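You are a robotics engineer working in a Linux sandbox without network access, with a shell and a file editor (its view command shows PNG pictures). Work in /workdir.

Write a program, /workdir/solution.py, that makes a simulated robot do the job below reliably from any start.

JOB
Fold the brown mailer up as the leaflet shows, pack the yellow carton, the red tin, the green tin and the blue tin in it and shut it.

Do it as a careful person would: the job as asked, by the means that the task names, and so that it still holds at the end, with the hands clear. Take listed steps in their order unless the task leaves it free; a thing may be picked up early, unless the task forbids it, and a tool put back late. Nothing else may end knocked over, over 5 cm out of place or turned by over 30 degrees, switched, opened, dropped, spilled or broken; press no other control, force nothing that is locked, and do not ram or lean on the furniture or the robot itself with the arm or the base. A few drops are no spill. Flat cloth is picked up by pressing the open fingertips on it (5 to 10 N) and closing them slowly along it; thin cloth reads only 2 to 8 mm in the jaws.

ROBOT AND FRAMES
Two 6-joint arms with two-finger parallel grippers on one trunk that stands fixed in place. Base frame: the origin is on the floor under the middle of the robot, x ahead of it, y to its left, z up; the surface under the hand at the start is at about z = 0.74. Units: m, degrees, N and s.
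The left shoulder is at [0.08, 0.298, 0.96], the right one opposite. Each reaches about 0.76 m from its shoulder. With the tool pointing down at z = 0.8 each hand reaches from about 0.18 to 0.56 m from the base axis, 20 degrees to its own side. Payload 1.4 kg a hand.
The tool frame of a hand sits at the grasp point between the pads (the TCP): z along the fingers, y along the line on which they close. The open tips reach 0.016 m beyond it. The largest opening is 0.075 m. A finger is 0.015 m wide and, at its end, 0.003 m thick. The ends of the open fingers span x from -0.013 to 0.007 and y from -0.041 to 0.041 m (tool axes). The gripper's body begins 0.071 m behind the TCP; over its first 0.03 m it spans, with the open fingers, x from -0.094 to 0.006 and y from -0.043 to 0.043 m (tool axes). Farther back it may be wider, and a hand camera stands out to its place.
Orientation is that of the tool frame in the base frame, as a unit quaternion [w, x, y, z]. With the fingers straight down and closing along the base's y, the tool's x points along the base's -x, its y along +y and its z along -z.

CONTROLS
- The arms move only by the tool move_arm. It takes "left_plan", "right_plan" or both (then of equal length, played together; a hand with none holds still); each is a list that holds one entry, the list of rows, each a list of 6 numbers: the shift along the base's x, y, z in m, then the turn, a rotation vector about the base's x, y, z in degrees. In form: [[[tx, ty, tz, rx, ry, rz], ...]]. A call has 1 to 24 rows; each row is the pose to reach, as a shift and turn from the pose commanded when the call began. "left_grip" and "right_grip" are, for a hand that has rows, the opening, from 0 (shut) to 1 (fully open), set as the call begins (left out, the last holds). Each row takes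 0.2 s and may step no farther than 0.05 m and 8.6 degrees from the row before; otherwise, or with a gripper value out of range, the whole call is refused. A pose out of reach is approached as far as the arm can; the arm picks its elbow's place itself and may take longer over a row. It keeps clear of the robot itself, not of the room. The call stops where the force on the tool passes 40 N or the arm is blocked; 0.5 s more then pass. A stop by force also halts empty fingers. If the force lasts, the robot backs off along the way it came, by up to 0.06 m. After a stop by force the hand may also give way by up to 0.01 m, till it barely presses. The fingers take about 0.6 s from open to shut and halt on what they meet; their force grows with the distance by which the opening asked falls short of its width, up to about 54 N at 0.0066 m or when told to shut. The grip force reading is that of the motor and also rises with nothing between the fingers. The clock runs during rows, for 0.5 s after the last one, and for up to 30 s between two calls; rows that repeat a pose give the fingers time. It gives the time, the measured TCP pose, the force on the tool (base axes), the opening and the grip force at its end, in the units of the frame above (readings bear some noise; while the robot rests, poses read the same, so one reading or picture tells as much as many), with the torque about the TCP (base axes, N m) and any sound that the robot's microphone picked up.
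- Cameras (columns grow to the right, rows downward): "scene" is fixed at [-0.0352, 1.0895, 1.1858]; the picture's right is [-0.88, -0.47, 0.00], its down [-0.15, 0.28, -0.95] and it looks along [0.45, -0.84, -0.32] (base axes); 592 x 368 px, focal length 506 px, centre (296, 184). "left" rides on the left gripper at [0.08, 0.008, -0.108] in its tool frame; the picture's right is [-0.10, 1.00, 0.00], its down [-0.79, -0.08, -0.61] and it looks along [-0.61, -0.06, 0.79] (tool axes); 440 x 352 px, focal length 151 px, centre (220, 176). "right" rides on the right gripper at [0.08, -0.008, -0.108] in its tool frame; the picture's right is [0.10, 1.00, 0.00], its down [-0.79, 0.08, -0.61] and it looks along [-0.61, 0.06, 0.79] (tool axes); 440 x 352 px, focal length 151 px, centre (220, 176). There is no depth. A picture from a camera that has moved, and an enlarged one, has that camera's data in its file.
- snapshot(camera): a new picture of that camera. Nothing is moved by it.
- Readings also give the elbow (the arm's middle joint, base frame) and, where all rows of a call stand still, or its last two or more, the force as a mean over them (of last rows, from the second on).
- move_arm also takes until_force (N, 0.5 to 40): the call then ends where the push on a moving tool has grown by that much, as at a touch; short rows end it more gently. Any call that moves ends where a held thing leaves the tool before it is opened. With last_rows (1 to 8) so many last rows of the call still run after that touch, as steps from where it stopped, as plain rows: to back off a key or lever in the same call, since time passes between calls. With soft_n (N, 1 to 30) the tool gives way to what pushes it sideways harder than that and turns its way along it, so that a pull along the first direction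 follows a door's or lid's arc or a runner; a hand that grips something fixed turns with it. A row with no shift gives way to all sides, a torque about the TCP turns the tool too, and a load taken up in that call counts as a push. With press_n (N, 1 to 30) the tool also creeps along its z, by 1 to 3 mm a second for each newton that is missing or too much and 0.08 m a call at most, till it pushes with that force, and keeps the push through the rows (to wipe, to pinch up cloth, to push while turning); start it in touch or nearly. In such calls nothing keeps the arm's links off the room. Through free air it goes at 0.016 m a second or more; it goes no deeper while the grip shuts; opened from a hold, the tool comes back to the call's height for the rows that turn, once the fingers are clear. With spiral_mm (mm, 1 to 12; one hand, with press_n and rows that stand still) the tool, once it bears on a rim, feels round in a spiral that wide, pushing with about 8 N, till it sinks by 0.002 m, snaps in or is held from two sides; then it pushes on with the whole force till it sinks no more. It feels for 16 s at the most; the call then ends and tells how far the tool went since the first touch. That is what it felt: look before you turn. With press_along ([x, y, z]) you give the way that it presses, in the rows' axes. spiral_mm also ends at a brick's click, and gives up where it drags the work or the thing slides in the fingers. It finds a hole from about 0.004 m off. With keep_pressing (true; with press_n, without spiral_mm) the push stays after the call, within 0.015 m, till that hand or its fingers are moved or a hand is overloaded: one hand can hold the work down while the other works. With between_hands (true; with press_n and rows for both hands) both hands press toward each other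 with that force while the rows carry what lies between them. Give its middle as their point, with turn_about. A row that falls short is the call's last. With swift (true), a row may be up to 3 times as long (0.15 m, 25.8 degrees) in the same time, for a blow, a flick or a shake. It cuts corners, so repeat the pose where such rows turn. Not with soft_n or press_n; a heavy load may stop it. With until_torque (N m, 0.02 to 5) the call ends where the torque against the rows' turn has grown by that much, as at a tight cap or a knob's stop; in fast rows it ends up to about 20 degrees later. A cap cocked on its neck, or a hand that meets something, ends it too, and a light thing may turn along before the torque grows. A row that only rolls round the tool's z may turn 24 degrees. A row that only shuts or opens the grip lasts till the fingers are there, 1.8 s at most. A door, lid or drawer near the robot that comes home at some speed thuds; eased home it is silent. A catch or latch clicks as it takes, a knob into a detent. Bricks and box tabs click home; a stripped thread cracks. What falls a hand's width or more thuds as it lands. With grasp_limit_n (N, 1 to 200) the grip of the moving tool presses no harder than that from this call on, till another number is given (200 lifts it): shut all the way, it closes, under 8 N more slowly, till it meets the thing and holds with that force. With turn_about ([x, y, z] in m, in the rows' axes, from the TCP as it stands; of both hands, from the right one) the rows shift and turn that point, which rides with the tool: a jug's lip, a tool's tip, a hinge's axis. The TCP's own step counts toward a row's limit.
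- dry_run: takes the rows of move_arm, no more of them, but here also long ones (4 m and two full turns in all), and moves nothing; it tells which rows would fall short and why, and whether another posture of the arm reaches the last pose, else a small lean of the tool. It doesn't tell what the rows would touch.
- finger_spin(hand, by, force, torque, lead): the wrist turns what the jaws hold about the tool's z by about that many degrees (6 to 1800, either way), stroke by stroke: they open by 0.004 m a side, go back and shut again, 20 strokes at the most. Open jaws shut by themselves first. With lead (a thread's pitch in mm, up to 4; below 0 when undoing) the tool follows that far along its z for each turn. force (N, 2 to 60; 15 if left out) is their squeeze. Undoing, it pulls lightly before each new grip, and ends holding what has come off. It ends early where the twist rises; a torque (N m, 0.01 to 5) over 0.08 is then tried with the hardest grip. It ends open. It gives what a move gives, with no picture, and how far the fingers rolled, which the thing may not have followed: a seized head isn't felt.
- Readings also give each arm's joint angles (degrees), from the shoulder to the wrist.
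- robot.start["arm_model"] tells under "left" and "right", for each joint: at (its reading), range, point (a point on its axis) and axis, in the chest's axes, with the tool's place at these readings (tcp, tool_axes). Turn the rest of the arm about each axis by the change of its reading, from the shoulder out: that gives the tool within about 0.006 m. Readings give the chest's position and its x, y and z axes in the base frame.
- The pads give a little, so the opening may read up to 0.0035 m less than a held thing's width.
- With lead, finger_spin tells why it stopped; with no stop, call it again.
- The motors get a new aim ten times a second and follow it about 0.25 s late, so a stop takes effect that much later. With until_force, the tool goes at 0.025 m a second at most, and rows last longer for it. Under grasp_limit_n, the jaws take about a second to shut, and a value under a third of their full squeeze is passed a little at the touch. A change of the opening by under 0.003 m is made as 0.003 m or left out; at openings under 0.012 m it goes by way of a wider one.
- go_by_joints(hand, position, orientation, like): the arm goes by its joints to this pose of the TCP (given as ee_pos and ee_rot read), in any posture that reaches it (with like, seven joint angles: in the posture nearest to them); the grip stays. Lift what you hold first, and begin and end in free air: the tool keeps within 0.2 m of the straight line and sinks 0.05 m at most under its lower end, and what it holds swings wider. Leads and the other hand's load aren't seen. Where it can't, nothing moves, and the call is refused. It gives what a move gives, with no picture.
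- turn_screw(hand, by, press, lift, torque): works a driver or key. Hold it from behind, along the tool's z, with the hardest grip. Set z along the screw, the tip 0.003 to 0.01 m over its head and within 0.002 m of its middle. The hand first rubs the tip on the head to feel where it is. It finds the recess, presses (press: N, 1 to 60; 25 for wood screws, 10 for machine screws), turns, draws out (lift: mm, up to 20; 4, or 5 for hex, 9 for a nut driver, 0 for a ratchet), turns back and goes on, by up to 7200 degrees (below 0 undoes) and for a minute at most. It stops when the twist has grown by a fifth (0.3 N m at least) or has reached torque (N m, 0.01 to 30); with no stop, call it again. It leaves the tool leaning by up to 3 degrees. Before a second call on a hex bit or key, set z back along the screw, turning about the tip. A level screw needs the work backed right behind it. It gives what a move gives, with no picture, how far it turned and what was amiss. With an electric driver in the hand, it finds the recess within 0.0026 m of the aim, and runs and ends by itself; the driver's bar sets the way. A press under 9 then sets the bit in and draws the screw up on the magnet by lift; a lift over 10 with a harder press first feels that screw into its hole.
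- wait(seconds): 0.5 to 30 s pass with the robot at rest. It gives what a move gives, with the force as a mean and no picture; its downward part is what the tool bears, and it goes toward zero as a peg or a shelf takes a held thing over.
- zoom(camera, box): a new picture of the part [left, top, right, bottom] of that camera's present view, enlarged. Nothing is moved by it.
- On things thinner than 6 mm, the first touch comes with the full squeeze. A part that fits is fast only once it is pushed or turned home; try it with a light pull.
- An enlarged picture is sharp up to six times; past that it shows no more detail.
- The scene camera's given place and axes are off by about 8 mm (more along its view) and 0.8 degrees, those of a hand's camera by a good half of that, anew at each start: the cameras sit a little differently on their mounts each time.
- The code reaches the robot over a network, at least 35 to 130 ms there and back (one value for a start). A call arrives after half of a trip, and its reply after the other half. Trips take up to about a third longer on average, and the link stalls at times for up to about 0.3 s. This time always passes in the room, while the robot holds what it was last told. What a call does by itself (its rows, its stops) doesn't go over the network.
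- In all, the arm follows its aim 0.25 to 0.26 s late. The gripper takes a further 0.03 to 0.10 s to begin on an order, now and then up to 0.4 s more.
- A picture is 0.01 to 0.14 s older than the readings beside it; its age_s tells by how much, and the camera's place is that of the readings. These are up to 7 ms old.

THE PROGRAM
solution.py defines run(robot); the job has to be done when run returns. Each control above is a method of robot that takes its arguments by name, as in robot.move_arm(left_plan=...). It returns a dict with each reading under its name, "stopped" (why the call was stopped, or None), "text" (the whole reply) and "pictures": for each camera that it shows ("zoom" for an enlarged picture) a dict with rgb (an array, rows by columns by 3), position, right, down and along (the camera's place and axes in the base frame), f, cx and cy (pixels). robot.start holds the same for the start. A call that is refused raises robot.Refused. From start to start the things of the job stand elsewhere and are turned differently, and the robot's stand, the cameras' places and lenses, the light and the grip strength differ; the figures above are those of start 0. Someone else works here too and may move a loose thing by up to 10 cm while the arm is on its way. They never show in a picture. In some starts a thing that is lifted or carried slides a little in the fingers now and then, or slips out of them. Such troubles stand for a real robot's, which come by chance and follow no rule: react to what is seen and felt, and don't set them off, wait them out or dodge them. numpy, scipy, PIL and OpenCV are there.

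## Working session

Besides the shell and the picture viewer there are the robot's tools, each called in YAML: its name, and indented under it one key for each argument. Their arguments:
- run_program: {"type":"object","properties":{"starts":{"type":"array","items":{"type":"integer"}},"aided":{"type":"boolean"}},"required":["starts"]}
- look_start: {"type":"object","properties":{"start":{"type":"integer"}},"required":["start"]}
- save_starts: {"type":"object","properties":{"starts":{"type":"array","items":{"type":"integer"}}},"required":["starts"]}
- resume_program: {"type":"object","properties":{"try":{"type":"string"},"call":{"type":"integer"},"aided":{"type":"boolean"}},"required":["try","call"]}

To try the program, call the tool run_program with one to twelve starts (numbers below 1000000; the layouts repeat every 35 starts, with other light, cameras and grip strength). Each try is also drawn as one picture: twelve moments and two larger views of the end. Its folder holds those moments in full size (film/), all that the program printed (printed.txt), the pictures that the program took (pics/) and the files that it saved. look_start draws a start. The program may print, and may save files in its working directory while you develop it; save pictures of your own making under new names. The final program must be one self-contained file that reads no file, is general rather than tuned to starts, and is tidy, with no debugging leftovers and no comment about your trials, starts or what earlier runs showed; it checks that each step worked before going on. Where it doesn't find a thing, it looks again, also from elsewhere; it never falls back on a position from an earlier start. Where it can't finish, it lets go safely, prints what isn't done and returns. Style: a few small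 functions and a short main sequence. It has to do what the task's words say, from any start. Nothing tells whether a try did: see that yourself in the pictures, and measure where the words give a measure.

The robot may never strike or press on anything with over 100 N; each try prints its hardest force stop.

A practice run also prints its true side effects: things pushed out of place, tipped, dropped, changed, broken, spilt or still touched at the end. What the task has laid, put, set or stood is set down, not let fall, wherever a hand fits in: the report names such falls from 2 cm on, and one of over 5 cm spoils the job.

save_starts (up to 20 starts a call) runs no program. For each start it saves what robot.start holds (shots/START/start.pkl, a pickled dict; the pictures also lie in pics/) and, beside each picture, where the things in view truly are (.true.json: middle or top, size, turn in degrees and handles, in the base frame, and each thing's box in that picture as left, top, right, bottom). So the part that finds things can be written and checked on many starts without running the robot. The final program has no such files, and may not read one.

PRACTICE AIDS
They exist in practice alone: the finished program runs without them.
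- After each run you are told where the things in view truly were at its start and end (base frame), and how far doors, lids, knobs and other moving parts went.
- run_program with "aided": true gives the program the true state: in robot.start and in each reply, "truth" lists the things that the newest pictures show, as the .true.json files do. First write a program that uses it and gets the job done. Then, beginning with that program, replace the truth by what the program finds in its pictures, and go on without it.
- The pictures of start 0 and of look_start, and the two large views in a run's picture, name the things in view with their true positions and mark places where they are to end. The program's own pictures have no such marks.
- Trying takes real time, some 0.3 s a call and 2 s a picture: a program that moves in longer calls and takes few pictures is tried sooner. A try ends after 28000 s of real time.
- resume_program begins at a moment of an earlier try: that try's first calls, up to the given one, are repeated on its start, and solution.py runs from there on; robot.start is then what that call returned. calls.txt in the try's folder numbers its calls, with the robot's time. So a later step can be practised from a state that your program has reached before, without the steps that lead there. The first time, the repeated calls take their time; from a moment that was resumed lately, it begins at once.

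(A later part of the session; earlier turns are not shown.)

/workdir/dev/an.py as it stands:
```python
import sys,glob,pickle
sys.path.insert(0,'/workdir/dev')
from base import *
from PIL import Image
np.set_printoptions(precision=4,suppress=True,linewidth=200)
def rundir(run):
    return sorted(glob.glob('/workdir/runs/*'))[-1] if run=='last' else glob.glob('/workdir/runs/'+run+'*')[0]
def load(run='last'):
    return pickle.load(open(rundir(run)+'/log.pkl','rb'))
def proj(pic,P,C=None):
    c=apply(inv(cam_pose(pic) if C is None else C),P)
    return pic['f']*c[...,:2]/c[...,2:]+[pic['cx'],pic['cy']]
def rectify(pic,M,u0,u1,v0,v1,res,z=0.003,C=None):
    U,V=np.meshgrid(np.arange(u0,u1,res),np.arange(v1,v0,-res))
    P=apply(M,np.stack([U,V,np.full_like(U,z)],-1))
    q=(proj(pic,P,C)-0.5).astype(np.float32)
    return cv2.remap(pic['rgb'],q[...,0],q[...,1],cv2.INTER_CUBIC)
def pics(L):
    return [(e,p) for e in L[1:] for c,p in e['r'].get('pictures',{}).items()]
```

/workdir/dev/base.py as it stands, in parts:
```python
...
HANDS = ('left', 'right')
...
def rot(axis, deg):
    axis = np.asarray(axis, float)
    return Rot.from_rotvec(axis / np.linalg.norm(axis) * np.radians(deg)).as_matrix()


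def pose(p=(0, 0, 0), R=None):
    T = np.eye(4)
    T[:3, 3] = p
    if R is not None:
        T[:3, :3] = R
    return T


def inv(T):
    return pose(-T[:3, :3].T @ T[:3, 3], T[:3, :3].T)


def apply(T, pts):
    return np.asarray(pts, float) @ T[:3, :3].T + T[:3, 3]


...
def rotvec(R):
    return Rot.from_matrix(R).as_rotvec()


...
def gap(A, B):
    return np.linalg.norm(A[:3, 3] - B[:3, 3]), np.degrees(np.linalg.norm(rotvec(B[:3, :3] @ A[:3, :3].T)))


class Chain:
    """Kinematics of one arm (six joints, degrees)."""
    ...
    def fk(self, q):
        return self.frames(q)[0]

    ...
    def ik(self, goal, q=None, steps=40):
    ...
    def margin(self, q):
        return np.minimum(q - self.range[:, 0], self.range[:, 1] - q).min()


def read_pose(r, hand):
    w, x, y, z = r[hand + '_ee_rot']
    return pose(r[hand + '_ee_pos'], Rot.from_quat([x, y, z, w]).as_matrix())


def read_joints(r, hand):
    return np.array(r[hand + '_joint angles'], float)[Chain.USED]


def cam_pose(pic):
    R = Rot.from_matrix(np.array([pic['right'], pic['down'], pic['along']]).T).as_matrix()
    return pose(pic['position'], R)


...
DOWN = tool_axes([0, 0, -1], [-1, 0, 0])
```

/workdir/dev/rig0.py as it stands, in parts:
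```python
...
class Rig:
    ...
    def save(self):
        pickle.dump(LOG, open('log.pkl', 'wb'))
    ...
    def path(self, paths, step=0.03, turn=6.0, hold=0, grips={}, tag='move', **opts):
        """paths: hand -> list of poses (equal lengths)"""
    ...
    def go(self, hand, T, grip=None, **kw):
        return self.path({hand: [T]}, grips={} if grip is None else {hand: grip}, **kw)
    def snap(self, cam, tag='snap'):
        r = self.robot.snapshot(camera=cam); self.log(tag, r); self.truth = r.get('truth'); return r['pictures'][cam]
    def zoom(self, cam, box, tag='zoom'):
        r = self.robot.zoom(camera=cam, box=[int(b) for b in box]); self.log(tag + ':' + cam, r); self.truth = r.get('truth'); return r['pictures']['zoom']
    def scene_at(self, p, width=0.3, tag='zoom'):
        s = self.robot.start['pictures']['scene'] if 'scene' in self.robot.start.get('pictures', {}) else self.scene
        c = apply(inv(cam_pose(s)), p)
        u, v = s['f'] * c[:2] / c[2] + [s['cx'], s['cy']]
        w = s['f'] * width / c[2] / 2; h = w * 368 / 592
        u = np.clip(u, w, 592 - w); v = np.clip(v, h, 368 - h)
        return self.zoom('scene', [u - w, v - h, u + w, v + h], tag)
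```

View /tmp/a.png

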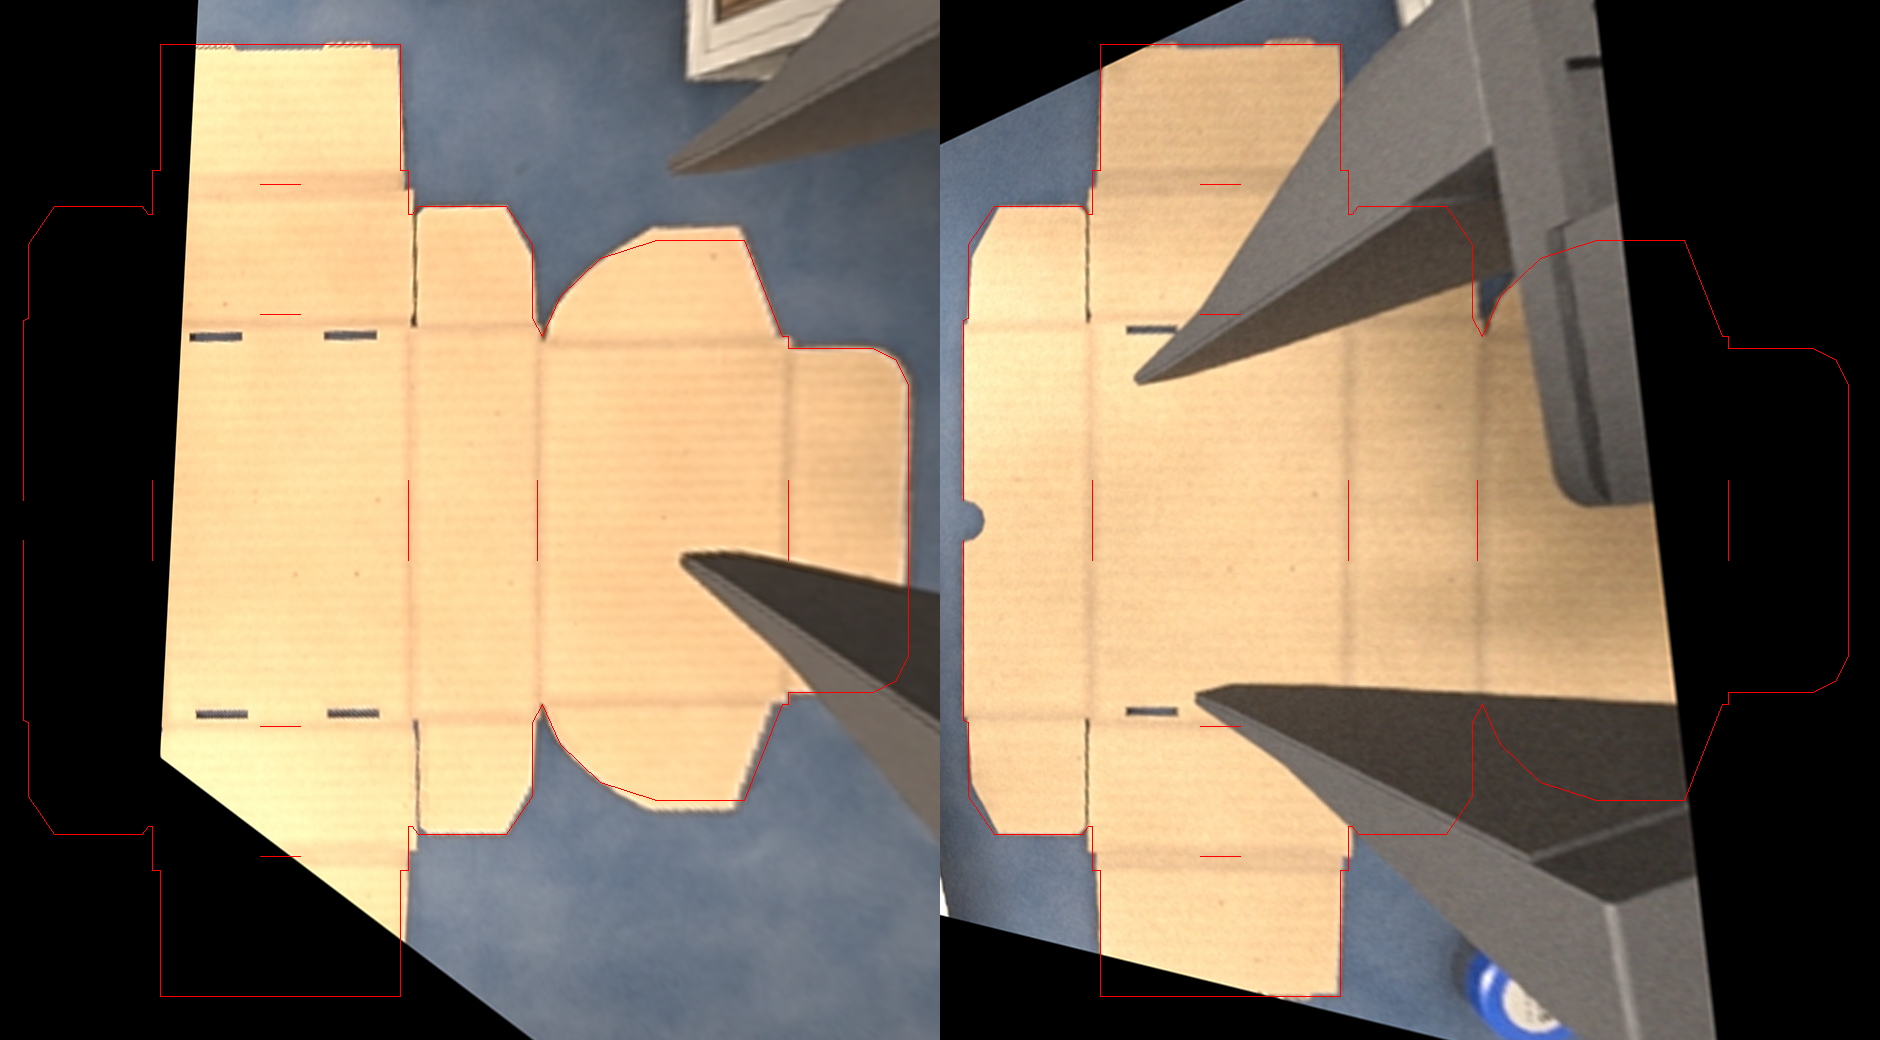

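```bash
cd /workdir; cat > dev/t.py <<'E'
from an import *
from scipy.ndimage import map_coordinates
from scipy.sparse import lil_matrix
import json
# segments: (a,b,kind) kind 0 outline (outward normal to left of a->b), 1 dark line
S=[((-128.6,12),(-128.6,98),0),((-126,102),(-126,132),0),((-126,134),(-113,157),0),((-112,157),(-70,157),0),((-62.5,172),(-60,238),0),((-19,237),(19,237),0),((-44,240),(-24,240),0),((24,240),(44,240),0),((60,238),(62.5,172),0),((70,157),(112,157),0),((113,157),(126,134),0),((126,132),(126,102),0),
((132,93),(142,113),0),((142,113),(161,132),0),((161,132),(187,145),0),((187,145),(230,145),0),((230,145),(250,92),0),((256,86),(296,86),0),((315,68),(315,0),0),
((-65,0),(-65,85),1),((65,0),(65,85),1),((130.5,0),(130.5,85),1),((254,0),(254,80),1),((-60,98),(60,98),1),((-122,98),(-72,98),1),((72,98),(122,98),1),((140,90),(245,90),1),
((-66.5,102),(-66.5,150),1),((66.5,102),(66.5,150),1),((-46,94),(-22,94),1),((22,94),(46,94),1)]
A=np.array([[*a,*b] for a,b,k in S])/1000; K=np.array([k for a,b,k in S])
D=A[:,2:]-A[:,:2]; LEN=np.linalg.norm(D,axis=1); NN=np.c_[-D[:,1],D[:,0]]/LEN[:,None]
I=[];T=[];SG=[]
for i in range(len(S)):
    for t in np.arange(0.003,LEN[i]-0.002,0.004)/LEN[i]:
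        for sg in (1,-1): I.append(i);T.append(t);SG.append(sg)
I=np.array(I);T=np.array(T);SG=np.array(SG)
def pts(off):
    o=off[I,0]*(1-T)+off[I,1]*T
    p=A[I,:2]+D[I]*T[:,None]+NN[I]*o[:,None]
    return np.c_[p[:,0],p[:,1]*SG,np.full(len(I),0.0028)]
N3=np.c_[NN[I,0],NN[I,1]*SG,np.zeros(len(I))]
def meas(pic,C,P3,rng):
    rgb=pic['rgb'].astype(np.float32); F=cv2.GaussianBlur(rgb[...,1],(0,0),0.7)
    B=cv2.GaussianBlur((rgb[...,2]-rgb[...,0])/(rgb[...,2]+rgb[...,0]+10),(0,0),0.7)
    q=proj(pic,P3,C); t=proj(pic,P3+0.001*np.cross(N3,[0,0,1]),C)-q; n=np.c_[-t[:,1],t[:,0]]; n/=np.linalg.norm(n,axis=1)[:,None]
    sc=((proj(pic,P3+0.001*N3,C)-q)*n).sum(1); n*=np.sign(sc)[:,None]; sc=abs(sc)
    s=np.arange(-rng,rng+.1,0.1); X=q[:,None]+s[None,:,None]*n[:,None]-0.5
    g=lambda A,o:map_coordinates(A,[X[...,1]+o*n[:,1:],X[...,0]+o*n[:,:1]],order=1,cval=np.nan)
    G=(g(F,-1)-g(F,1)); ok=(g(B,4)>0.08)&(g(B,-3)<-0.08); G=np.nan_to_num(np.where(ok,G,0))/25
    F2=cv2.GaussianBlur(rgb[...,1],(0,0),1.3); w=np.clip(sc*2.5,2,6)[:,None]
    G2=np.nan_to_num(np.where((g(B,w)<-0.08)&(g(B,-w)<-0.08),np.minimum(g(F2,w),g(F2,-w))-g(F2,0),0))/5
    G=np.where(K[I][:,None]==0,G,G2*(rng<6))
    k=G.argmax(1); good=(G.max(1)>1)&(apply(inv(C),P3)[:,2]>0.02)&(k>0)&(k<len(s)-1)
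    return good,(q+s[k][:,None]*n)[good],n[good]
def dT(x): return pose(x[:3],Rot.from_rotvec(x[3:]).as_matrix())
def fit(pic,C,P3,rngs):
    for rng in rngs:
        good,Q,n=meas(pic,C,P3,rng)
        r=least_squares(lambda x:((proj(pic,P3[good],dT(x)@C)-Q)*n).sum(1),np.zeros(6),loss='cauchy',f_scale=max(rng/6,0.5)); C=dT(r.x)@C
    return C,good.sum(),np.median(abs(r.fun))
off=np.zeros((len(S),2)); V=[]
for run,M,idx in (('005',pose([0.3333,-0.0502,0.74],rot([0,0,1],-0.4)),range(3,15)),('004',pose([0.409,0.044,0.74],rot([0,0,1],-12)),(7,10,11,12,13,14))):
  PP=pics(load(run))
  for i in idx:
    pic=PP[i][1]; C,n,e=fit(pic,inv(M)@cam_pose(pic),pts(off),(40,30,20,12,8,5,4)); V.append([pic,C])
for s in range(20):
    d=pickle.load(open(f'shots/{s}/start.pkl','rb')); m=[t for t in json.load(open(f'shots/{s}/pics/000_scene.true.json'))['things'] if t['name']=='brown mailer'][0]
    M=pose([*m['centre'][:2],0.74],rot([0,0,1],m['yaw']+90))
    for c in HANDS:
        pic=d['pictures'][c]; C0=inv(M)@cam_pose(pic)
        try: C,n,e=fit(pic,C0,pts(off),(20,20,12,8,5,3))
        except Exception: continue
        if n>250 and e<0.4: V.append([pic,C]); print(s,c,n,round(e,2),(C[:3,3]-C0[:3,3])*1000,np.degrees(rotvec(C[:3,:3]@C0[:3,:3].T)))
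for it in range(3):
    Ms=[meas(p,C,pts(off),3) for p,C in V]
    def res(x):
        o=x[:off.size].reshape(-1,2); P=pts(o); R=[]
        for j,((p,C),(good,Q,n)) in enumerate(zip(V,Ms)): R.append(((proj(p,P[good],dT(x[off.size+6*j:][:6])@C)-Q)*n).sum(1))
        R.append([(o[19].mean()+0.001)*3e3,(o[20].mean()-0.001)*3e3]); R.append(o.ravel()*20); R.append((o[:,0]-o[:,1])*50)
        return np.concatenate(R)
    x0=np.r_[off.ravel(),np.zeros(6*len(V))]
    r=least_squares(res,x0,loss='cauchy',f_scale=0.5,x_scale=1e-3,max_nfev=8); off=r.x[:off.size].reshape(-1,2)
    for j in range(len(V)): V[j][1]=dT(r.x[off.size+6*j:][:6])@V[j][1]
    print(np.median(abs(r.fun)))
for i in range(len(S)): print(K[i],np.round((A[i,:2]+NN[i]*off[i,0])*1000,1),np.round((A[i,2:]+NN[i]*off[i,1])*1000,1),sum((I[m[0]]==i).sum() for m in Ms))
pickle.dump(V,open('/tmp/fits.pkl','wb'))
E
time python3 dev/t.py
```

```text
0 right 380 0.31 [-1.3607  3.9334 -8.6916] [-0.8996 -2.3636  1.6983]
1 left 368 0.31 [-3.1878  1.8873 -0.8916] [ 0.8914  1.0182 -1.1384]
2 left 342 0.34 [ 6.399   0.7634 13.9599] [ 3.4594  3.4366 -1.9912]
2 right 451 0.37 [-0.2567  4.1261  5.9176] [-0.8304 -1.5825  0.983 ]
3 right 471 0.33 [ -8.2135   5.9533 -12.1562] [-0.7305 -2.5675 -1.1071]
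4 left 326 0.32 [ -0.1706  -8.9683 -11.2365] [ 0.5875 -3.7972  1.5146]
4 right 295 0.29 [ 5.5651 -9.278  -0.4887] [ 0.8172 -1.8503  4.7738]
6 left 354 0.28 [-9.588   1.4818  3.2525] [-1.2283 -0.1807 -0.9742]
6 right 407 0.34 [-0.3716 11.5495 -4.5013] [ 0.6944  1.3091 -5.3866]
7 right 442 0.37 [-1.0401 -0.5207 -3.7694] [ 0.6899 -2.2034  2.278 ]
8 right 527 0.36 [12.1581  8.7227  3.4181] [-4.418   2.7133 -1.6883]
10 left 312 0.34 [ 3.1977  7.2111 -4.6604] [-0.798  -0.0215 -5.6852]
10 right 386 0.29 [-1.7306  0.0715 -2.0999] [ 0.6404 -0.1404 -1.8713]
11 left 388 0.39 [ -1.0164 -11.7867 -16.4545] [ 0.0822 -3.4196  1.1898]
11 right 422 0.31 [-5.3271  1.6537 -0.3696] [ 0.2343 -2.1561  0.5918]
12 left 324 0.4 [  2.0236 -16.8081  -3.0542] [ 2.004 -0.422  2.031]
13 left 315 0.33 [  2.4148 -17.9222   0.32  ] [0.1564 0.2661 3.1435]
14 left 393 0.37 [ -1.6893  -1.5244 -10.7915] [ 0.5179 -0.9698 -2.0099]
14 right 445 0.31 [  5.5786   0.1358 -11.162 ] [-1.7467  0.2952 -1.3676]
15 left 372 0.29 [-2.5651 -7.785  -9.4714] [-1.0036 -1.045   2.1734]
15 right 450 0.39 [ -6.484    5.6874 -10.8625] [-0.7919 -2.3622  0.4288]
16 left 371 0.37 [  1.5357 -17.0868  -2.6025] [0.2544 0.5667 5.33  ]
17 left 384 0.39 [-2.8338  2.8798 -5.4894] [ 2.7056 -1.601  -5.3031]
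17 right 258 0.29 [-18.2852   9.2159  -3.35  ] [-0.4413 -2.7901 -1.8098]
18 left 361 0.37 [-5.2196  5.9325  0.7704] [-0.5601  1.3186 -1.6744]
18 right 460 0.3 [-7.8775  6.0085  3.5767] [ 1.172   0.556  -1.4833]
19 left 362 0.36 [-1.0722 -0.9773 -8.4017] [ 1.316   0.7788 -0.489 ]
19 right 407 0.29 [-8.2512  8.6402 -7.8105] [-1.0808 -2.9283 -2.5138]
0.1691128965090684
0.1582961892358682
0.17223802863917442
0 [-128.7   12. ] [-128.7   98. ] 1013
0 [-126.7  102. ] [-124.6  132. ] 340
0 [-125.   133.5] [-112.5  156.7] 301
0 [-112.   160.1] [-70.  160.2] 563
0 [-61.3 172. ] [-58.3 237.9] 927
0 [-19.  238.5] [ 19.  238.5] 621
0 [-44.  240.3] [-24. 240.] 225
0 [ 24.  240.1] [ 44.  240.3] 272
0 [ 59.4 238. ] [ 62.3 172. ] 1196
0 [ 70.  160.3] [112.  160.5] 717
0 [113.7 157.4] [126.2 134.1] 422
0 [126.1 132. ] [127.7 102. ] 296
0 [130.7  93.6] [139.6 114.2] 53
0 [140.2 114.8] [159.5 133.5] 369
0 [160.2 133.6] [185.1 148.8] 430
0 [187.  148.4] [230.  148.5] 557
0 [229.7 144.9] [248.7  91.5] 730
0 [256.   88.1] [296.   87.8] 440
0 [313.6  68. ] [313.9   0. ] 929
1 [-63.6   0. ] [-64.3  85. ] 564
1 [63.6  0. ] [64.4 85. ] 494
1 [128.4   0. ] [128.6  85. ] 543
1 [253.5   0. ] [253.  80.] 115
1 [-60.   97.3] [60.  97.4] 1310
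1 [-122.    98.9] [-72.   99.6] 146
1 [72.  99.7] [122.   99.6] 169
1 [140.   91.6] [245.   91.5] 465
1 [-65.8 102. ] [-66.3 150. ] 632
1 [ 66.4 102. ] [ 67.3 150. ] 536
1 [-46.   97.3] [-22.   97.3] 401
1 [22.  97.3] [46.  97.3] 394
real	0m47.224s
user	0m53.458s
sys	0m2.298s
```

```bash
cd /workdir; cat >> dev/rig0.py <<'E'
    def chains(self):
        if not hasattr(self,'ch'):
            s=self.robot.start
            self.ch={h:Chain(s['arm_model'][h],np.array(s['chest position'])) for h in HANDS}
        return self.ch
    def travel(self,h,T,grip=None,hold=2):
        ch=self.chains()[h]; q0=read_joints(self.last,h); q,e=ch.ik(T,q0)
        n=int(np.ceil(abs(q-q0).max()/4))+1
        return self.path({h:[ch.fk(q0+(q-q0)*k/n) for k in range(1,n)]+[T]},hold=hold,grips={} if grip is None else {h:grip},step=0.045,turn=8)
E
cat > dev/e1.py <<'E'
def run(robot):
    g = Rig(robot)
    rng=np.random.default_rng(1)
    try:
        g.go('right', pose([0.3,-0.42,0.98],DOWN))
        g.go('left', pose([0.3,0.42,0.98],DOWN))
        m=[t for t in robot.start['truth'] if t['name']=='brown mailer'][0]
        M=pose([*m['centre'][:2],0.74],rot([0,0,1],m['yaw']+90))
        for p in ([0.2,0,0],[0,0.1,0],[0,-0.1,0]):
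            g.scene_at(apply(M,p),0.4)
        for h,s in (('left',1),('right',-1)):
            g.zoom(h,[165,130,275,218],'tips')
            n=0; ch=g.chains()[h]
            while n<22:
                R=rot([0,1,0],rng.uniform(-25,30))@rot([1,0,0],rng.uniform(-45,20)*s)@rot([0,0,1],rng.uniform(-100,100))@DOWN
                T=M@pose([rng.uniform(-0.1,0.15),rng.uniform(-0.08,0.2)*s,rng.uniform(0.1,0.2)],R)
                q,e=ch.ik(T)
                if e>2e-4 or ch.margin(q)<6: continue
                C=T@pose([0.08,0,-0.108]); d=T[:3,:3]@[-0.4,0,0.92]
                if d[2]>-0.6: continue
                hit=apply(inv(M),C[:3,3]+d*(0.74-C[2,3])/d[2])
                if abs(hit[0]-0.06)>0.14 or abs(hit[1])>0.15: continue
                n+=1
                g.travel(h,T,hold=3); g.snap(h,'cal')
            g.travel(h, pose([0.3,0.42*s,0.98],DOWN),grip=0,hold=4)
            g.zoom(h,[165,130,275,218],'tips0')
    finally:
        g.save()
E
cat dev/base.py dev/rig0.py dev/e1.py > solution.py
```

```text
(no output)
```

run_program:
  starts: [5,3]
  aided: true

```text
start 5: the program ran to its end; ended at 146 s after 107 calls; force stops 4, the hardest at 63 N; side effects: mailer is still touched; picture: runs/006_start5/film.png
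truly, at the start (base frame, m): brown mailer middle [0.333, -0.05, 0.741], turned -90.0 degrees; yellow carton middle [0.304, -0.343, 0.751], turned 176.0 degrees; brown mailer inside top [0.337, -0.05, 0.743], turned -90.0 degrees; red tin middle [0.274, 0.276, 0.75], turned 125.0 degrees; green tin middle [0.427, 0.25, 0.75], turned 134.0 degrees; blue tin middle [0.425, -0.421, 0.75], turned -58.0 degrees; brown mailer left outer wall middle [0.334, 0.086, 0.741], turned to 0.0 degrees (shut 90.0, open 0.0); brown mailer left wall top middle [0.335, 0.122, 0.741], turned to 0.0 degrees (shut 90.0, open 0.0); brown mailer right outer wall middle [0.332, -0.186, 0.741], turned to 0.0 degrees (shut 90.0, open 0.0); brown mailer right wall top middle [0.332, -0.222, 0.741], turned to 0.0 degrees (shut 90.0, open 0.0); brown mailer right back ear middle [0.427, -0.18, 0.741], turned to 0.0 degrees (shut 90.0, open 0.0); brown mailer left inner wall middle [0.335, 0.157, 0.741], turned to 0.0 degrees (shut 90.0, open 0.0); brown mailer right inner wall middle [0.332, -0.257, 0.741], turned to 0.0 degrees (shut 90.0, open 0.0); brown mailer left front ear middle [0.239, 0.079, 0.741], turned to -0.0 degrees (shut 90.0, open 0.0); brown mailer left back ear middle [0.43, 0.078, 0.741], turned to 0.0 degrees (shut 90.0, open 0.0); brown mailer right front ear middle [0.237, -0.178, 0.741], turned to -0.0 degrees (shut 90.0, open 0.0)
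truly, at the end (base frame, m): brown mailer middle [0.424, -0.112, 0.741], turned -80.0 degrees; yellow carton middle [0.305, -0.348, 0.751], turned 167.0 degrees; brown mailer inside top [0.428, -0.111, 0.743], turned -80.0 degrees; red tin middle [0.274, 0.276, 0.75], turned 125.0 degrees; green tin middle [0.427, 0.25, 0.75], turned 134.0 degrees; blue tin middle [0.425, -0.421, 0.75], turned -58.0 degrees; brown mailer left outer wall middle [0.4, 0.022, 0.742], turned to 0.3 degrees (shut 90.0, open 0.0); brown mailer left wall top middle [0.393, 0.058, 0.742], turned to 0.8 degrees (shut 90.0, open 0.0); brown mailer left front ear middle [0.307, -0.002, 0.742], turned to 0.3 degrees (shut 90.0, open 0.0); brown mailer left back ear middle [0.495, 0.032, 0.742], turned to 0.3 degrees (shut 90.0, open 0.0); brown mailer left inner wall middle [0.387, 0.092, 0.743], turned to 0.1 degrees (shut 90.0, open 0.0); brown mailer front wall middle [0.329, -0.129, 0.742], turned to 0.4 degrees (shut 90.0, open 0.0); brown mailer back wall middle [0.519, -0.094, 0.742], turned to 0.0 degrees (shut 90.0, open 0.0); brown mailer left lid wing middle [0.593, 0.037, 0.742], turned to 0.2 degrees (shut 90.0, open 0.0); brown mailer lid middle [0.612, -0.078, 0.742], turned to -0.0 degrees (shut 90.0, open 0.0); brown mailer right front ear middle [0.353, -0.255, 0.742], turned to 0.0 degrees (shut 90.0, open 0.0)
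truly, parts that move: brown mailer left outer wall turns from 90 (shut) to 0 (open) degrees: 0 at the start, 0 to 0.3 on the way, 0.3 at the end; brown mailer left wall top turns from 90 (shut) to 0 (open) degrees: 0 at the start, 0 to 1.1 on the way, 0.8 at the end; brown mailer right outer wall turns from 90 (shut) to 0 (open) degrees: 0 at the start, 0 to 0.7 on the way, -0 at the end; brown mailer right wall top turns from 90 (shut) to 0 (open) degrees: 0 at the start, 0 to 0 on the way, 0 at the end; brown mailer right back ear turns from 90 (shut) to 0 (open) degrees: 0 at the start, 0 to 0.1 on the way, 0.1 at the end; brown mailer left inner wall turns from 90 (shut) to 0 (open) degrees: 0 at the start, 0 to 0.2 on the way, 0.1 at the end; brown mailer right inner wall turns from 90 (shut) to 0 (open) degrees: 0 at the start, 0 to 0 on the way, 0 at the end; brown mailer left front ear turns from 90 (shut) to 0 (open) degrees: -0 at the start, -0 to 0.3 on the way, 0.3 at the end
s the arm can: row 1 (row 1: the arm would meet the other arm; short by 0.007 m and 3.0 degrees)']
move STOP None ['right hand out of reach, approached as far as the arm can: row 1 (row 1: the arm would meet the other arm; short by 0.012 m and 3.0 degrees)']
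move STOP None ['right hand out of reach, approached as far as the arm can: row 1 (row 1: the arm would meet the other arm; short by 0.02 m and 2.0 degrees)']
move STOP None ['right hand out of reach, approached as far as the arm can: row 1 (row 1: the arm would meet the other arm; short by 0.009 m and 3.0 degrees)']
move STOP None ['right hand out of reach, approached as far as the arm can: row 1 (row 1: the arm would meet the other arm; short by 0.012 m and 2.0 degrees)']
move STOP None ['right hand out of reach, approached as far as the arm can: row 1 (row 1: the arm would meet the other arm; short by 0.021 m and 5.0 degrees)']
move STOP None ['right hand out of reach, approached as far as the arm can: row 7 (row 7: the arm would meet the other arm; short by 0.009 m and 6.0 degrees)']
move STOP None ['right hand out of reach, approached as far as the arm can: row 13 (row 13: the arm would meet the other arm; short by 0.004 m and 3.0 degrees)']
move STOP None ['right hand out of reach, approached as far as the arm can: row 1 (row 1: the arm would meet the other arm; short by 0.003 m and 4.0 degrees)']
move STOP None ['right hand out of reach, approached as far as the arm can: row 1 (row 1: the arm would meet the other arm; short by 0.003 m and 4.0 degrees)']
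move STOP None ['right hand out of reach, approached as far as the arm can: row 3 (row 3: the arm would meet the other arm; short by 0.008 m and 4.0 degrees)']
move STOP None ['right hand out of reach, approached as far as the arm can: row 1 (row 1: the arm would meet the other arm; short by 0.005 m and 4.0 degrees)']
move STOP None ['right hand out of reach, approached as far as the arm can: row 1 (row 1: the arm would meet the other arm; short by 0.018 m and 2.0 degrees)']
move STOP None ['right hand out of reach, approached as far as the arm can: row 1 (row 1: the arm would meet the other arm; short by 0.007 m and 5.0 degrees)']
move STOP None ['right hand out of reach, approached as far as the arm can: row 1 (row 1: the arm would meet the other arm; short by 0.008 m and 1.0 degrees)']
move STOP None ['right hand out of reach, approached as far as the arm can: row 1 (row 1: the arm would meet the other arm; short by 0.024 m and 3.0 degrees)']

start 3: the program ran to its end; ended at 215 s after 108 calls; force stops 0; side effects: none; picture: runs/006_start3/film.png
truly, at the start (base frame, m): brown mailer middle [0.409, 0.044, 0.741], turned -102.0 degrees; yellow carton middle [0.407, -0.295, 0.751], turned -52.0 degrees; brown mailer inside top [0.413, 0.043, 0.743], turned -102.0 degrees; red tin middle [0.297, 0.311, 0.75], turned -78.0 degrees; green tin middle [0.39, 0.312, 0.75], turned 101.0 degrees; blue tin middle [0.498, -0.206, 0.75], turned -96.0 degrees; brown mailer left front ear middle [0.342, 0.189, 0.741], turned to -0.0 degrees (shut 90.0, open 0.0); brown mailer left outer wall middle [0.437, 0.177, 0.741], turned to 0.0 degrees (shut 90.0, open 0.0); brown mailer left wall top middle [0.444, 0.212, 0.741], turned to 0.0 degrees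 (shut 90.0, open 0.0); brown mailer left inner wall middle [0.452, 0.247, 0.741], turned to 0.0 degrees (shut 90.0, open 0.0); brown mailer front wall middle [0.315, 0.064, 0.741], turned to 0.0 degrees (shut 90.0, open 0.0); brown mailer right wall top middle [0.373, -0.124, 0.741], turned to 0.0 degrees (shut 90.0, open 0.0); brown mailer right front ear middle [0.289, -0.062, 0.741], turned to -0.0 degrees (shut 90.0, open 0.0); brown mailer right inner wall middle [0.366, -0.159, 0.741], turned to 0.0 degrees (shut 90.0, open 0.0); brown mailer right outer wall middle [0.381, -0.089, 0.741], turned to 0.0 degrees (shut 90.0, open 0.0); brown mailer left back ear middle [0.529, 0.15, 0.741], turned to 0.0 degrees (shut 90.0, open 0.0)
truly, at the end (base frame, m): brown mailer middle [0.409, 0.044, 0.741], turned -102.0 degrees; yellow carton middle [0.407, -0.295, 0.751], turned -52.0 degrees; brown mailer inside top [0.413, 0.043, 0.743], turned -102.0 degrees; red tin middle [0.297, 0.311, 0.75], turned -78.0 degrees; green tin middle [0.39, 0.312, 0.75], turned 101.0 degrees; blue tin middle [0.498, -0.206, 0.75], turned -96.0 degrees; brown mailer left inner wall middle [0.452, 0.247, 0.741], turned to 0.0 degrees (shut 90.0, open 0.0); brown mailer left front ear middle [0.342, 0.189, 0.741], turned to -0.0 degrees (shut 90.0, open 0.0); brown mailer left wall top middle [0.444, 0.212, 0.741], turned to 0.0 degrees (shut 90.0, open 0.0); brown mailer right inner wall middle [0.366, -0.159, 0.741], turned to 0.0 degrees (shut 90.0, open 0.0); brown mailer left outer wall middle [0.437, 0.177, 0.741], turned to 0.0 degrees (shut 90.0, open 0.0); leaflet middle [0.647, 0.45, 0.873], turned -89.0 degrees; brown mailer right wall top middle [0.373, -0.124, 0.741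], turned to 0.0 degrees (shut 90.0, open 0.0); brown mailer right outer wall middle [0.381, -0.089, 0.741], turned to 0.0 degrees (shut 90.0, open 0.0); brown mailer left back ear middle [0.529, 0.15, 0.741], turned to 0.0 degrees (shut 90.0, open 0.0); brown mailer right front ear middle [0.289, -0.062, 0.741], turned to -0.0 degrees (shut 90.0, open 0.0)
truly, parts that move: brown mailer left front ear turns from 90 (shut) to 0 (open) degrees: -0 at the start, -0 to -0 on the way, -0 at the end; brown mailer left outer wall turns from 90 (shut) to 0 (open) degrees: 0 at the start, 0 to 0 on the way, 0 at the end; brown mailer left wall top turns from 90 (shut) to 0 (open) degrees: 0 at the start, 0 to 0 on the way, 0 at the end; brown mailer left inner wall turns from 90 (shut) to 0 (open) degrees: 0 at the start, 0 to 0 on the way, 0 at the end; brown mailer front wall turns from 90 (shut) to 0 (open) degrees: 0 at the start, 0 to 0 on the way, 0 at the end; brown mailer right wall top turns from 90 (shut) to 0 (open) degrees: 0 at the start, 0 to 0 on the way, 0 at the end; brown mailer right front ear turns from 90 (shut) to 0 (open) degrees: -0 at the start, -0 to -0 on the way, -0 at the end; brown mailer right inner wall turns from 90 (shut) to 0 (open) degrees: 0 at the start, 0 to 0 on the way, 0 at the end
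```

```bash
cd /workdir; ls runs
```

```text
002_start3
003_start3
004_start3
005_start5
006_start3
006_start5
```

```bash
cd /workdir; head -8 runs/006_start5/printed.txt | cut -c1-300; cat > dev/t2.py <<'E'
from an import *
L=load('006_start5')
for i,e in enumerate(L):
    r=e['r']
    if r.get('stopped') or 'out of reach' in r['text']:
        for k in (i-2,i-1,i):
            l=L[k]['last']; print(k,L[k]['tag'],l['left_ee_pos'],l['left_joint angles'],L[k]['r'].get('stopped'))
        print(r['text'][-400:]); break
E
python3 dev/t2.py
```

```text
move STOP stopped in row 17 (left hand): the force on the tool passed its limit at 58 N (the readings are from after the stop); the commanded pose is now the measured one []
move STOP stopped in row 5 (left hand): the force on the tool passed its limit at 40 N (the readings are from after the stop); the commanded pose is now the measured one []
move STOP None ['left hand out of reach, approached as far as the arm can: row 3 (row 3: joint 3, 4 at its end (1 is at the shoulder); short by 0.02 m and 3.0 degrees)']
move STOP stopped in row 7 (left hand): the force on the tool passed its limit at 63 N (the readings are from after the stop); the commanded pose is now the measured one []
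move STOP stopped in row 5 (left hand): the force on the tool passed its limit at 45 N (the readings are from after the stop); the commanded pose is now the measured one []
move STOP None ['left hand out of reach, approached as far as the arm can: row 1 (row 1: joint 3, 4 at its end (1 is at the shoulder); short by 0.02 m and 5.0 degrees)']
move STOP None ['left hand out of reach, approached as far as the arm can: row 1 (row 1: joint 3, 4 at its end (1 is at the shoulder); short by 0.03 m and 5.0 degrees)']
move STOP None ['left hand out of reach, approached as far as the arm can: row 1 (row 1: joint 3, 4 at its end (1 is at the shoulder); short by 0.035 m and 4.0 degrees)']
41 move [0.384, 0.0958, 0.9029] [12.7, 42.8, 0.0, 79.0, 80.9, 56.7, 82.8] None
42 cal [0.384, 0.0958, 0.9029] [12.7, 42.8, 0.0, 79.0, 80.9, 56.7, 82.8] None
43 move [0.449, -0.0172, 0.7768] [29.1, 84.6, 0.0, 17.3, 79.5, 67.4, 36.7] stopped in row 17 (left hand): the force on the tool passed its limit at 58 N (the readings are from after the stop); the commanded pose is now the measured one
1111, -0.3217, 1.222]
left joints allow a turn about the tool's z of: [150.0, -90.0]
chest position: [-0.0006, 0.0002, 0.96]
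chest axes: [[1.0, 0.0, 0.0009], [0.0, 1.0, -0.0002], [-0.0009, 0.0002, 1.0]]
stops so far: 1, the hardest at 58 N
stopped in row 17 (left hand): the force on the tool passed its limit at 58 N (the readings are from after the stop); the commanded pose is now the measured one
```

```bash
cd /workdir; cat > dev/flat.py <<'E'
from an import *
from scipy.ndimage import map_coordinates
S=[((-128.7,12),(-128.7,98)),((-127.2,102),(-125.5,133)),((-125.5,134),(-112,159)),((-111,160.3),(-70,160.3)),((-61.8,172),(-58.8,238)),((-19,238.5),(19,238.5)),((58.8,238),(61.8,172)),((70,160.3),(111,160.3)),((112,159),(125.5,134)),((125.5,133),(127.2,102)),
((140,114.6),(160,133.6)),((160,133.6),(185,148.5)),((187,148.4),(229,148.4)),((229.7,145),(248.7,91.6)),((256,88),(296,88)),((313.8,68),(313.8,0))]
A=np.array([[*a,*b] for a,b in S])/1000
D=A[:,2:]-A[:,:2]; LEN=np.linalg.norm(D,axis=1); NN=np.c_[-D[:,1],D[:,0]]/LEN[:,None]
P3=[];N3=[]
for i in range(len(S)):
    for t in np.arange(0.003,LEN[i]-0.002,0.004)/LEN[i]:
        for sg in (1,-1): P3.append([*((A[i,:2]+D[i]*t)*[1,sg]),0.0028]); N3.append([*(NN[i]*[1,sg]),0])
P3=np.array(P3);N3=np.array(N3)
def meas(pic,C,rng):
    rgb=pic['rgb'].astype(np.float32); F=cv2.GaussianBlur(rgb[...,1],(0,0),0.7)
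    B=cv2.GaussianBlur((rgb[...,2]-rgb[...,0])/(rgb[...,2]+rgb[...,0]+10),(0,0),0.7)
    q=proj(pic,P3,C); t=proj(pic,P3+0.001*np.cross(N3,[0,0,1]),C)-q; n=np.c_[-t[:,1],t[:,0]]; n/=np.linalg.norm(n,axis=1)[:,None]
    sc=((proj(pic,P3+0.001*N3,C)-q)*n).sum(1); n*=np.sign(sc)[:,None]; sc=abs(sc)
    s=np.arange(-rng,rng+.1,0.1 if rng<6 else 0.5); X=q[:,None]+s[None,:,None]*n[:,None]-0.5
    g=lambda A,o:map_coordinates(A,[X[...,1]+o*n[:,1:],X[...,0]+o*n[:,:1]],order=1,cval=np.nan)
    G=(g(F,-1)-g(F,1)); ok=(g(B,4)>0.08)&(g(B,-3)<-0.08); G=np.nan_to_num(np.where(ok,G,0))/25
    k=G.argmax(1); good=(G.max(1)>1)&(apply(inv(C),P3)[:,2]>0.02)&(k>0)&(k<len(s)-1)
    return good,(q+s[k][:,None]*n)[good],n[good]
def dT(x): return pose(x[:3],Rot.from_rotvec(x[3:]).as_matrix())
def fit(pic,C,rngs=(25,20,12,8,5,3,3)):
    for rng in rngs:
        good,Q,n=meas(pic,C,rng)
        r=least_squares(lambda x:((proj(pic,P3[good],C@dT(x))-Q)*n).sum(1),np.zeros(6),loss='cauchy',f_scale=max(rng/6,0.5)); C=C@dT(r.x)
    return C,good.sum(),np.median(abs(r.fun)),r.jac.T@r.jac
def trueM(things):
    T={t['name']:t for t in things}; m=T['brown mailer']; c=np.array(m['centre'])
    src=[];dst=[]
    for n,p in (('left inner wall',(0,175.2)),('right inner wall',(0,-175.2)),('left outer wall',(0,103.2)),('right outer wall',(0,-103.2)),('left wall top',(0,168.3)),('right wall top',(0,-168.3)),('front wall',(-64,0)),('back wall',(64,0)),('left front ear',(-97.3,100)),('right front ear',(-97.3,-100)),('left back ear',(97.3,100)),('right back ear',(97.3,-100))):
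        if 'brown mailer '+n in T: src.append(np.array(p)/1000); dst.append(T['brown mailer '+n]['pivot'][:2])
    src=np.array(src+[[0,0]])@[1,1j]; dst=np.array(dst+[c[:2]])@[1,1j]
    a=np.angle(((dst-dst.mean())*np.conj(src-src.mean())).sum()); t=dst.mean()-np.exp(1j*a)*src.mean()
    return pose([t.real,t.imag,0.74],rot([0,0,1],np.degrees(a)))
E
cat > dev/t2.py <<'E'
from flat import *
out={}
for run in ('006_start3','006_start5'):
    L=load(run); M=trueM(L[0]['r']['truth']); st=L[0]['r']
    ch={h:Chain(st['arm_model'][h],np.array(st['chest position'])) for h in HANDS}
    data={h:[] for h in HANDS}; prev=L[0]['last']
    for i,e in enumerate(L):
        if e['r'].get('stopped'): break
        if e['tag']=='cal':
            h,pic=next(iter(e['r']['pictures'].items())); C0=cam_pose(pic)
            C,n,err,H=fit(pic,inv(M)@C0); C=M@C; T0=read_pose(e['last'],h); X=inv(T0)@C0; T=C@inv(X); q=read_joints(e['last'],h)
            F=ch[h].fk(q)
            print(run[-1],h[0],n,round(err,2),np.round(q),np.round((T[:3,3]-T0[:3,3])*1000,1),np.round(np.degrees(rotvec(T[:3,:3]@T0[:3,:3].T)),1),'fk',np.round(np.array(gap(F,T0))*[1000,1],1),'cmd',np.round(np.array(gap(e['cmd'][h],T0))*[1000,1],1))
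            if n>150 and err<0.5: data[h].append(dict(q=q,T0=T0,C=C,X=X,H=H,cmd=e['cmd'][h]))
    out[run]=(ch,data)
pickle.dump(out,open('/tmp/cal.pkl','wb'))
E
python3 dev/t2.py
```

```text
3 l 194 0.1 [44. 59. 39. 79. 98. -7.] [-1.8 -3.9 10.5] [-0.3 -3.8  0.6] fk [0.5 0.1] cmd [4.  0.6]
3 l 238 0.11 [ 14.  18. 102.  45.  63.  52.] [-9.3  2.7  4.3] [ 1.3 -3.4  1. ] fk [0.2 0.1] cmd [2.5 0.5]
3 l 287 0.2 [ 22.  -0. 119.  38.  83.   2.] [-4.1  6.4  9.5] [ 0.3 -3.1  1.5] fk [0.4 0.1] cmd [0.5 0.5]
3 l 187 0.11 [12. 47. 63. 78. 62. 68.] [-8.   0.4  4.2] [ 2.  -3.9  0.3] fk [0.2 0.1] cmd [0.9 0.5]
3 l 182 0.1 [-2. 65. 39. 73. 48. 52.] [-12.3   0.7   2.6] [ 2.4 -2.5  0.5] fk [0.2 0.1] cmd [3.4 0.2]
3 l 191 0.1 [-0. 64. 45. 73. 45. 12.] [-8.8  7.9 -1.8] [ 2.3 -2.1  0.4] fk [0.4 0.1] cmd [1.6 0.6]
3 l 184 0.1 [ 22.  41.  71.  49.  89. -14.] [-4.   3.3 12.3] [ 0.7 -3.   1.3] fk [0.6 0.1] cmd [0.8 0.4]
3 l 198 0.19 [28. 48. 61. 80. 97. 61.] [-3.2 -4.4  7.4] [ 0.3 -4.7  0.3] fk [0.4 0.1] cmd [0.6 0.6]
3 l 182 0.15 [ 11.  31.  90.  56.  78. -97.] [ 4.6  1.3 14.1] [ 2.5 -2.9  0.6] fk [0.8 0.1] cmd [1.5 0.6]
3 l 194 0.2 [ 40.  40.  72.  65.  96. -66.] [ 2.4 -6.3 14.5] [ 0.5 -3.8  0.6] fk [0.6 0.2] cmd [1.7 0.6]
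3 l 219 0.1 [ 4. 27. 96. 45. 57.  3.] [-6.5  8.1  2.4] [ 1.7 -2.5  0.8] fk [0.4 0.1] cmd [2.8 0.4]
3 l 161 0.1 [26. 30. 88. 32. 63. 49.] [-8.3  4.9  4.4] [ 0.1 -3.1  1.5] fk [0.4 0.1] cmd [1.6 0.4]
3 l 156 0.1 [ 35.  45.  71.  44.  85. -49.] [ 1.8  3.  14.1] [ 0.3 -2.9  1.2] fk [0.4 0.1] cmd [1.5 0.5]
3 l 161 0.09 [ 35.  33.  91.  31.  77. -59.] [ 0.7  2.2 13.7] [ 0.7 -3.   1.3] fk [0.5 0.1] cmd [3.9 0.9]
3 l 156 0.1 [ 7. 52. 73. 50. 51. 42.] [-10.1   3.5   2.4] [ 1.9 -2.9  0.7] fk [0.6 0.1] cmd [1.2 0.6]
3 l 130 0.12 [ 48.  58.  49.  72.  90. -33.] [ 2.4 -3.7  9.5] [ 0.  -3.7  0.9] fk [0.4 0. ] cmd [1.3 0.3]
3 l 174 0.11 [25. 68. 31. 64. 76.  6.] [-4.3  4.3  7.1] [ 0.8 -3.1  1.1] fk [0.2 0.1] cmd [1.7 0.4]
3 l 178 0.11 [ 24.  54.  57.  48.  74. -20.] [-2.7  3.2  9.6] [ 1.1 -2.7  1.2] fk [0.5 0.1] cmd [2.6 0.6]
3 l 193 0.2 [25. 38. 74. 57. 83. 25.] [-5.1  2.8  8. ] [ 0.6 -3.5  1.1] fk [0.4 0.1] cmd [1.8 0.4]
3 l 214 0.12 [ 30.  26. 118.  16.  53.  51.] [-6.1  5.5  2.3] [ 0.6 -3.4  1.6] fk [0.3 0.1] cmd [2.4 0.4]
3 l 248 0.11 [30. 20. 95. 52. 86. 79.] [-7.9 -1.6  8.1] [ 0.3 -4.3  1.2] fk [0.4 0. ] cmd [1.2 0.4]
3 l 199 0.19 [18. 34. 84. 45. 63.  6.] [-5.1  4.9  5.2] [ 1.2 -2.9  1. ] fk [0.5 0.1] cmd [2.  0.5]
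3 r 156 0.1 [ 28.  61.  36.  76. 102.  84.] [-1.1  0.4 -7.6] [-0.5 -1.6 -1.1] fk [0.1 0.1] cmd [1.3 0.4]
3 r 171 0.11 [30. 37. 90. 33. 90. 66.] [ 0.5 -0.5 -8. ] [-0.6 -1.4 -1.6] fk [0.3 0.1] cmd [2.3 0.5]
3 r 184 0.19 [33. 38. 73. 46. 90. 56.] [ 1.1  0.5 -7.8] [-0.5 -1.3 -1.6] fk [0.4 0.1] cmd [0.8 0.7]
3 r 194 0.11 [43. 44. 56. 54. 88. 44.] [ 0.6  1.5 -8.3] [-0.3 -1.3 -1.5] fk [0.9 0.1] cmd [2.6 0.6]
3 r 151 0.11 [36. 47. 69. 44. 91. 69.] [-1.4  2.1 -8.5] [-0.4 -1.4 -1.2] fk [0.4 0.1] cmd [3.3 0.4]
3 r 167 0.2 [39. 39. 76. 50. 66. 15.] [  0.6   1.2 -10.9] [-0.9 -1.4 -1.4] fk [0.4 0.1] cmd [2.1 0.4]
3 r 202 0.2 [ 44.  20. 113.  27.  80. -37.] [ 3.7  1.5 -6.9] [-0.5 -1.6 -1.6] fk [0.4 0.1] cmd [3.3 0.9]
3 r 241 0.19 [46. 31. 90. 37. 88. 50.] [ 1.9  1.  -8.3] [-0.3 -1.4 -1.5] fk [0.7 0.1] cmd [1.1 0.4]
3 r 199 0.18 [ 29.  22. 117.  14.  87. 110.] [-1.3  3.8 -6. ] [-0.4 -1.2 -1.2] fk [0.6 0.1] cmd [4.1 0.5]
3 r 165 0.1 [ 32.  21. 106.  14.  80.  78.] [ 0.7  2.8 -7. ] [-0.3 -0.9 -1.7] fk [0.2 0.1] cmd [1.9 0.5]
3 r 179 0.11 [ 22.  42.  75.  47.  90. -23.] [ 2.2 -0.4 -5.2] [-0.6 -1.4 -1.2] fk [0.3 0.1] cmd [1.8 0.6]
3 r 143 0.1 [28. 38. 94. 18. 84. 86.] [-0.2  2.  -7.6] [-0.5 -1.  -1.5] fk [0.6 0. ] cmd [2.4 0.5]
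3 r 266 0.11 [ 32.  19. 103.  38.  76.   2.] [ 2.5 -0.5 -8.4] [-0.7 -1.4 -1.6] fk [0.3 0.1] cmd [1.6 0.4]
3 r 218 0.11 [ 34.  22. 100.  33.  89.  36.] [ 1.6 -0.5 -7.2] [-0.3 -1.3 -1.5] fk [0.2 0.1] cmd [0.9 0.4]
3 r 175 0.19 [25. 40. 79. 59. 91. 70.] [-2.5  1.  -7.7] [-0.8 -1.7 -0.9] fk [0.5 0.1] cmd [1.7 0.5]
3 r 193 0.1 [ 38.  58.  44.  75. 107.  91.] [-0.1 -0.2 -7.7] [-0.3 -1.8 -1.2] fk [0.6 0.1] cmd [2.7 0.5]
3 r 181 0.11 [23. 38. 90. 31. 59. 38.] [-2.   3.5 -9.5] [-1.2 -0.8 -1.1] fk [0.3 0.1] cmd [2.1 0.8]
3 r 237 0.1 [ 34.  48.  61.  71.  70. -10.] [  1.4  -0.1 -10.5] [-1.2 -1.7 -1.1] fk [0.3 0.1] cmd [1.8 0.4]
3 r 209 0.11 [36. 48. 66. 61. 60. 16.] [ -1.1   0.5 -12.3] [-1.2 -1.5 -1. ] fk [0.5 0.1] cmd [2.7 0.6]
3 r 238 0.11 [ 21.  21. 108.  43.  53. 101.] [-5.3  5.3 -8.4] [-1.2 -1.1 -0.7] fk [0.5 0.1] cmd [3.  0.5]
3 r 219 0.1 [36. 32. 77. 58. 95. 41.] [ 0.5 -0.3 -7.2] [-0.4 -1.6 -1.4] fk [0.2 0.1] cmd [2.9 0.6]
3 r 180 0.11 [40. 51. 55. 54. 74. 40.] [ 0.8  0.8 -9.8] [-0.8 -1.2 -1.5] fk [0.4 0.1] cmd [1.3 0.7]
5 l 173 0.1 [ 38.   3. 121.  28.  77.  88.] [  6.5  11.3 -12.3] [3.  3.1 1.5] fk [0.4 0.1] cmd [3.4 0.8]
5 l 155 0.1 [19. 36. 79. 53. 54. 49.] [ 3.8  5.4 -5.8] [2.2 3.9 1.1] fk [0.3 0.1] cmd [0.7 0.6]
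5 l 176 0.2 [ 54.  -2. 120.  40. 101.  41.] [ 7.4 13.2 -8.2] [3.3 1.9 1.5] fk [0.6 0.1] cmd [0.4 0.7]
5 l 155 0.11 [ 27.  24. 100.  49.  62.  99.] [ 3.8  8.2 -7.1] [2.8 3.4 1.1] fk [0.3 0. ] cmd [1.1 0.5]
5 l 152 0.11 [  7.  28. 109.  24.  53.  80.] [ 4.7  3.3 -7.1] [1.  4.4 1.2] fk [0.5 0.1] cmd [1.6 0.5]
5 l 164 0.1 [ 10.  29. 110.  22.  48.  43.] [ 5.8  4.8 -5.2] [1.5 4.4 1.5] fk [0.4 0.2] cmd [1.1 0.7]
5 l 151 0.19 [ 40.  65.  27.  76.  96. 100.] [  1.5  18.1 -11.4] [2.8 2.8 1.6] fk [0.3 0.1] cmd [1.6 0.7]
5 l 154 0.1 [37. 31. 88. 44. 98. 11.] [ 3.4  9.8 -6.1] [2.6 2.7 1.4] fk [0.3 0.1] cmd [2.6 0.4]
5 l 72 0.1 [34. 41. 82. 73. 75. 94.] [ 5.9  9.1 -1.4] [3.2 2.3 1.1] fk [0.3 0.1] cmd [0.1 0.8]
5 l 121 0.17 [25. 29. 99. 47. 52.  7.] [ 4.7  6.2 -3.2] [2.9 3.7 1.2] fk [0.5 0.1] cmd [1.6 0.6]
5 l 105 0.1 [44. 43. 69. 79. 92. 88.] [ 7.7 13.2 -2.4] [3.1 1.7 1.6] fk [0.3 0. ] cmd [1.8 0.5]
5 l 66 0.2 [ 48.  62.  40.  77.  72. -35.] [ 6.2 15.  -5.3] [3.6 1.6 1.8] fk [0.5 0.1] cmd [1.3 0.4]
5 l 160 0.17 [ 31.  14. 114.  42.  81. -66.] [ 1.7  7.6 -3.7] [2.4 2.8 1.5] fk [0.3 0.1] cmd [1.5 0.5]
5 l 101 0.17 [13. 43. 79. 81. 57. 83.] [5.3 4.1 0.2] [2.1 3.4 0.9] fk [0.6 0.1] cmd [0.5 0.8]
```

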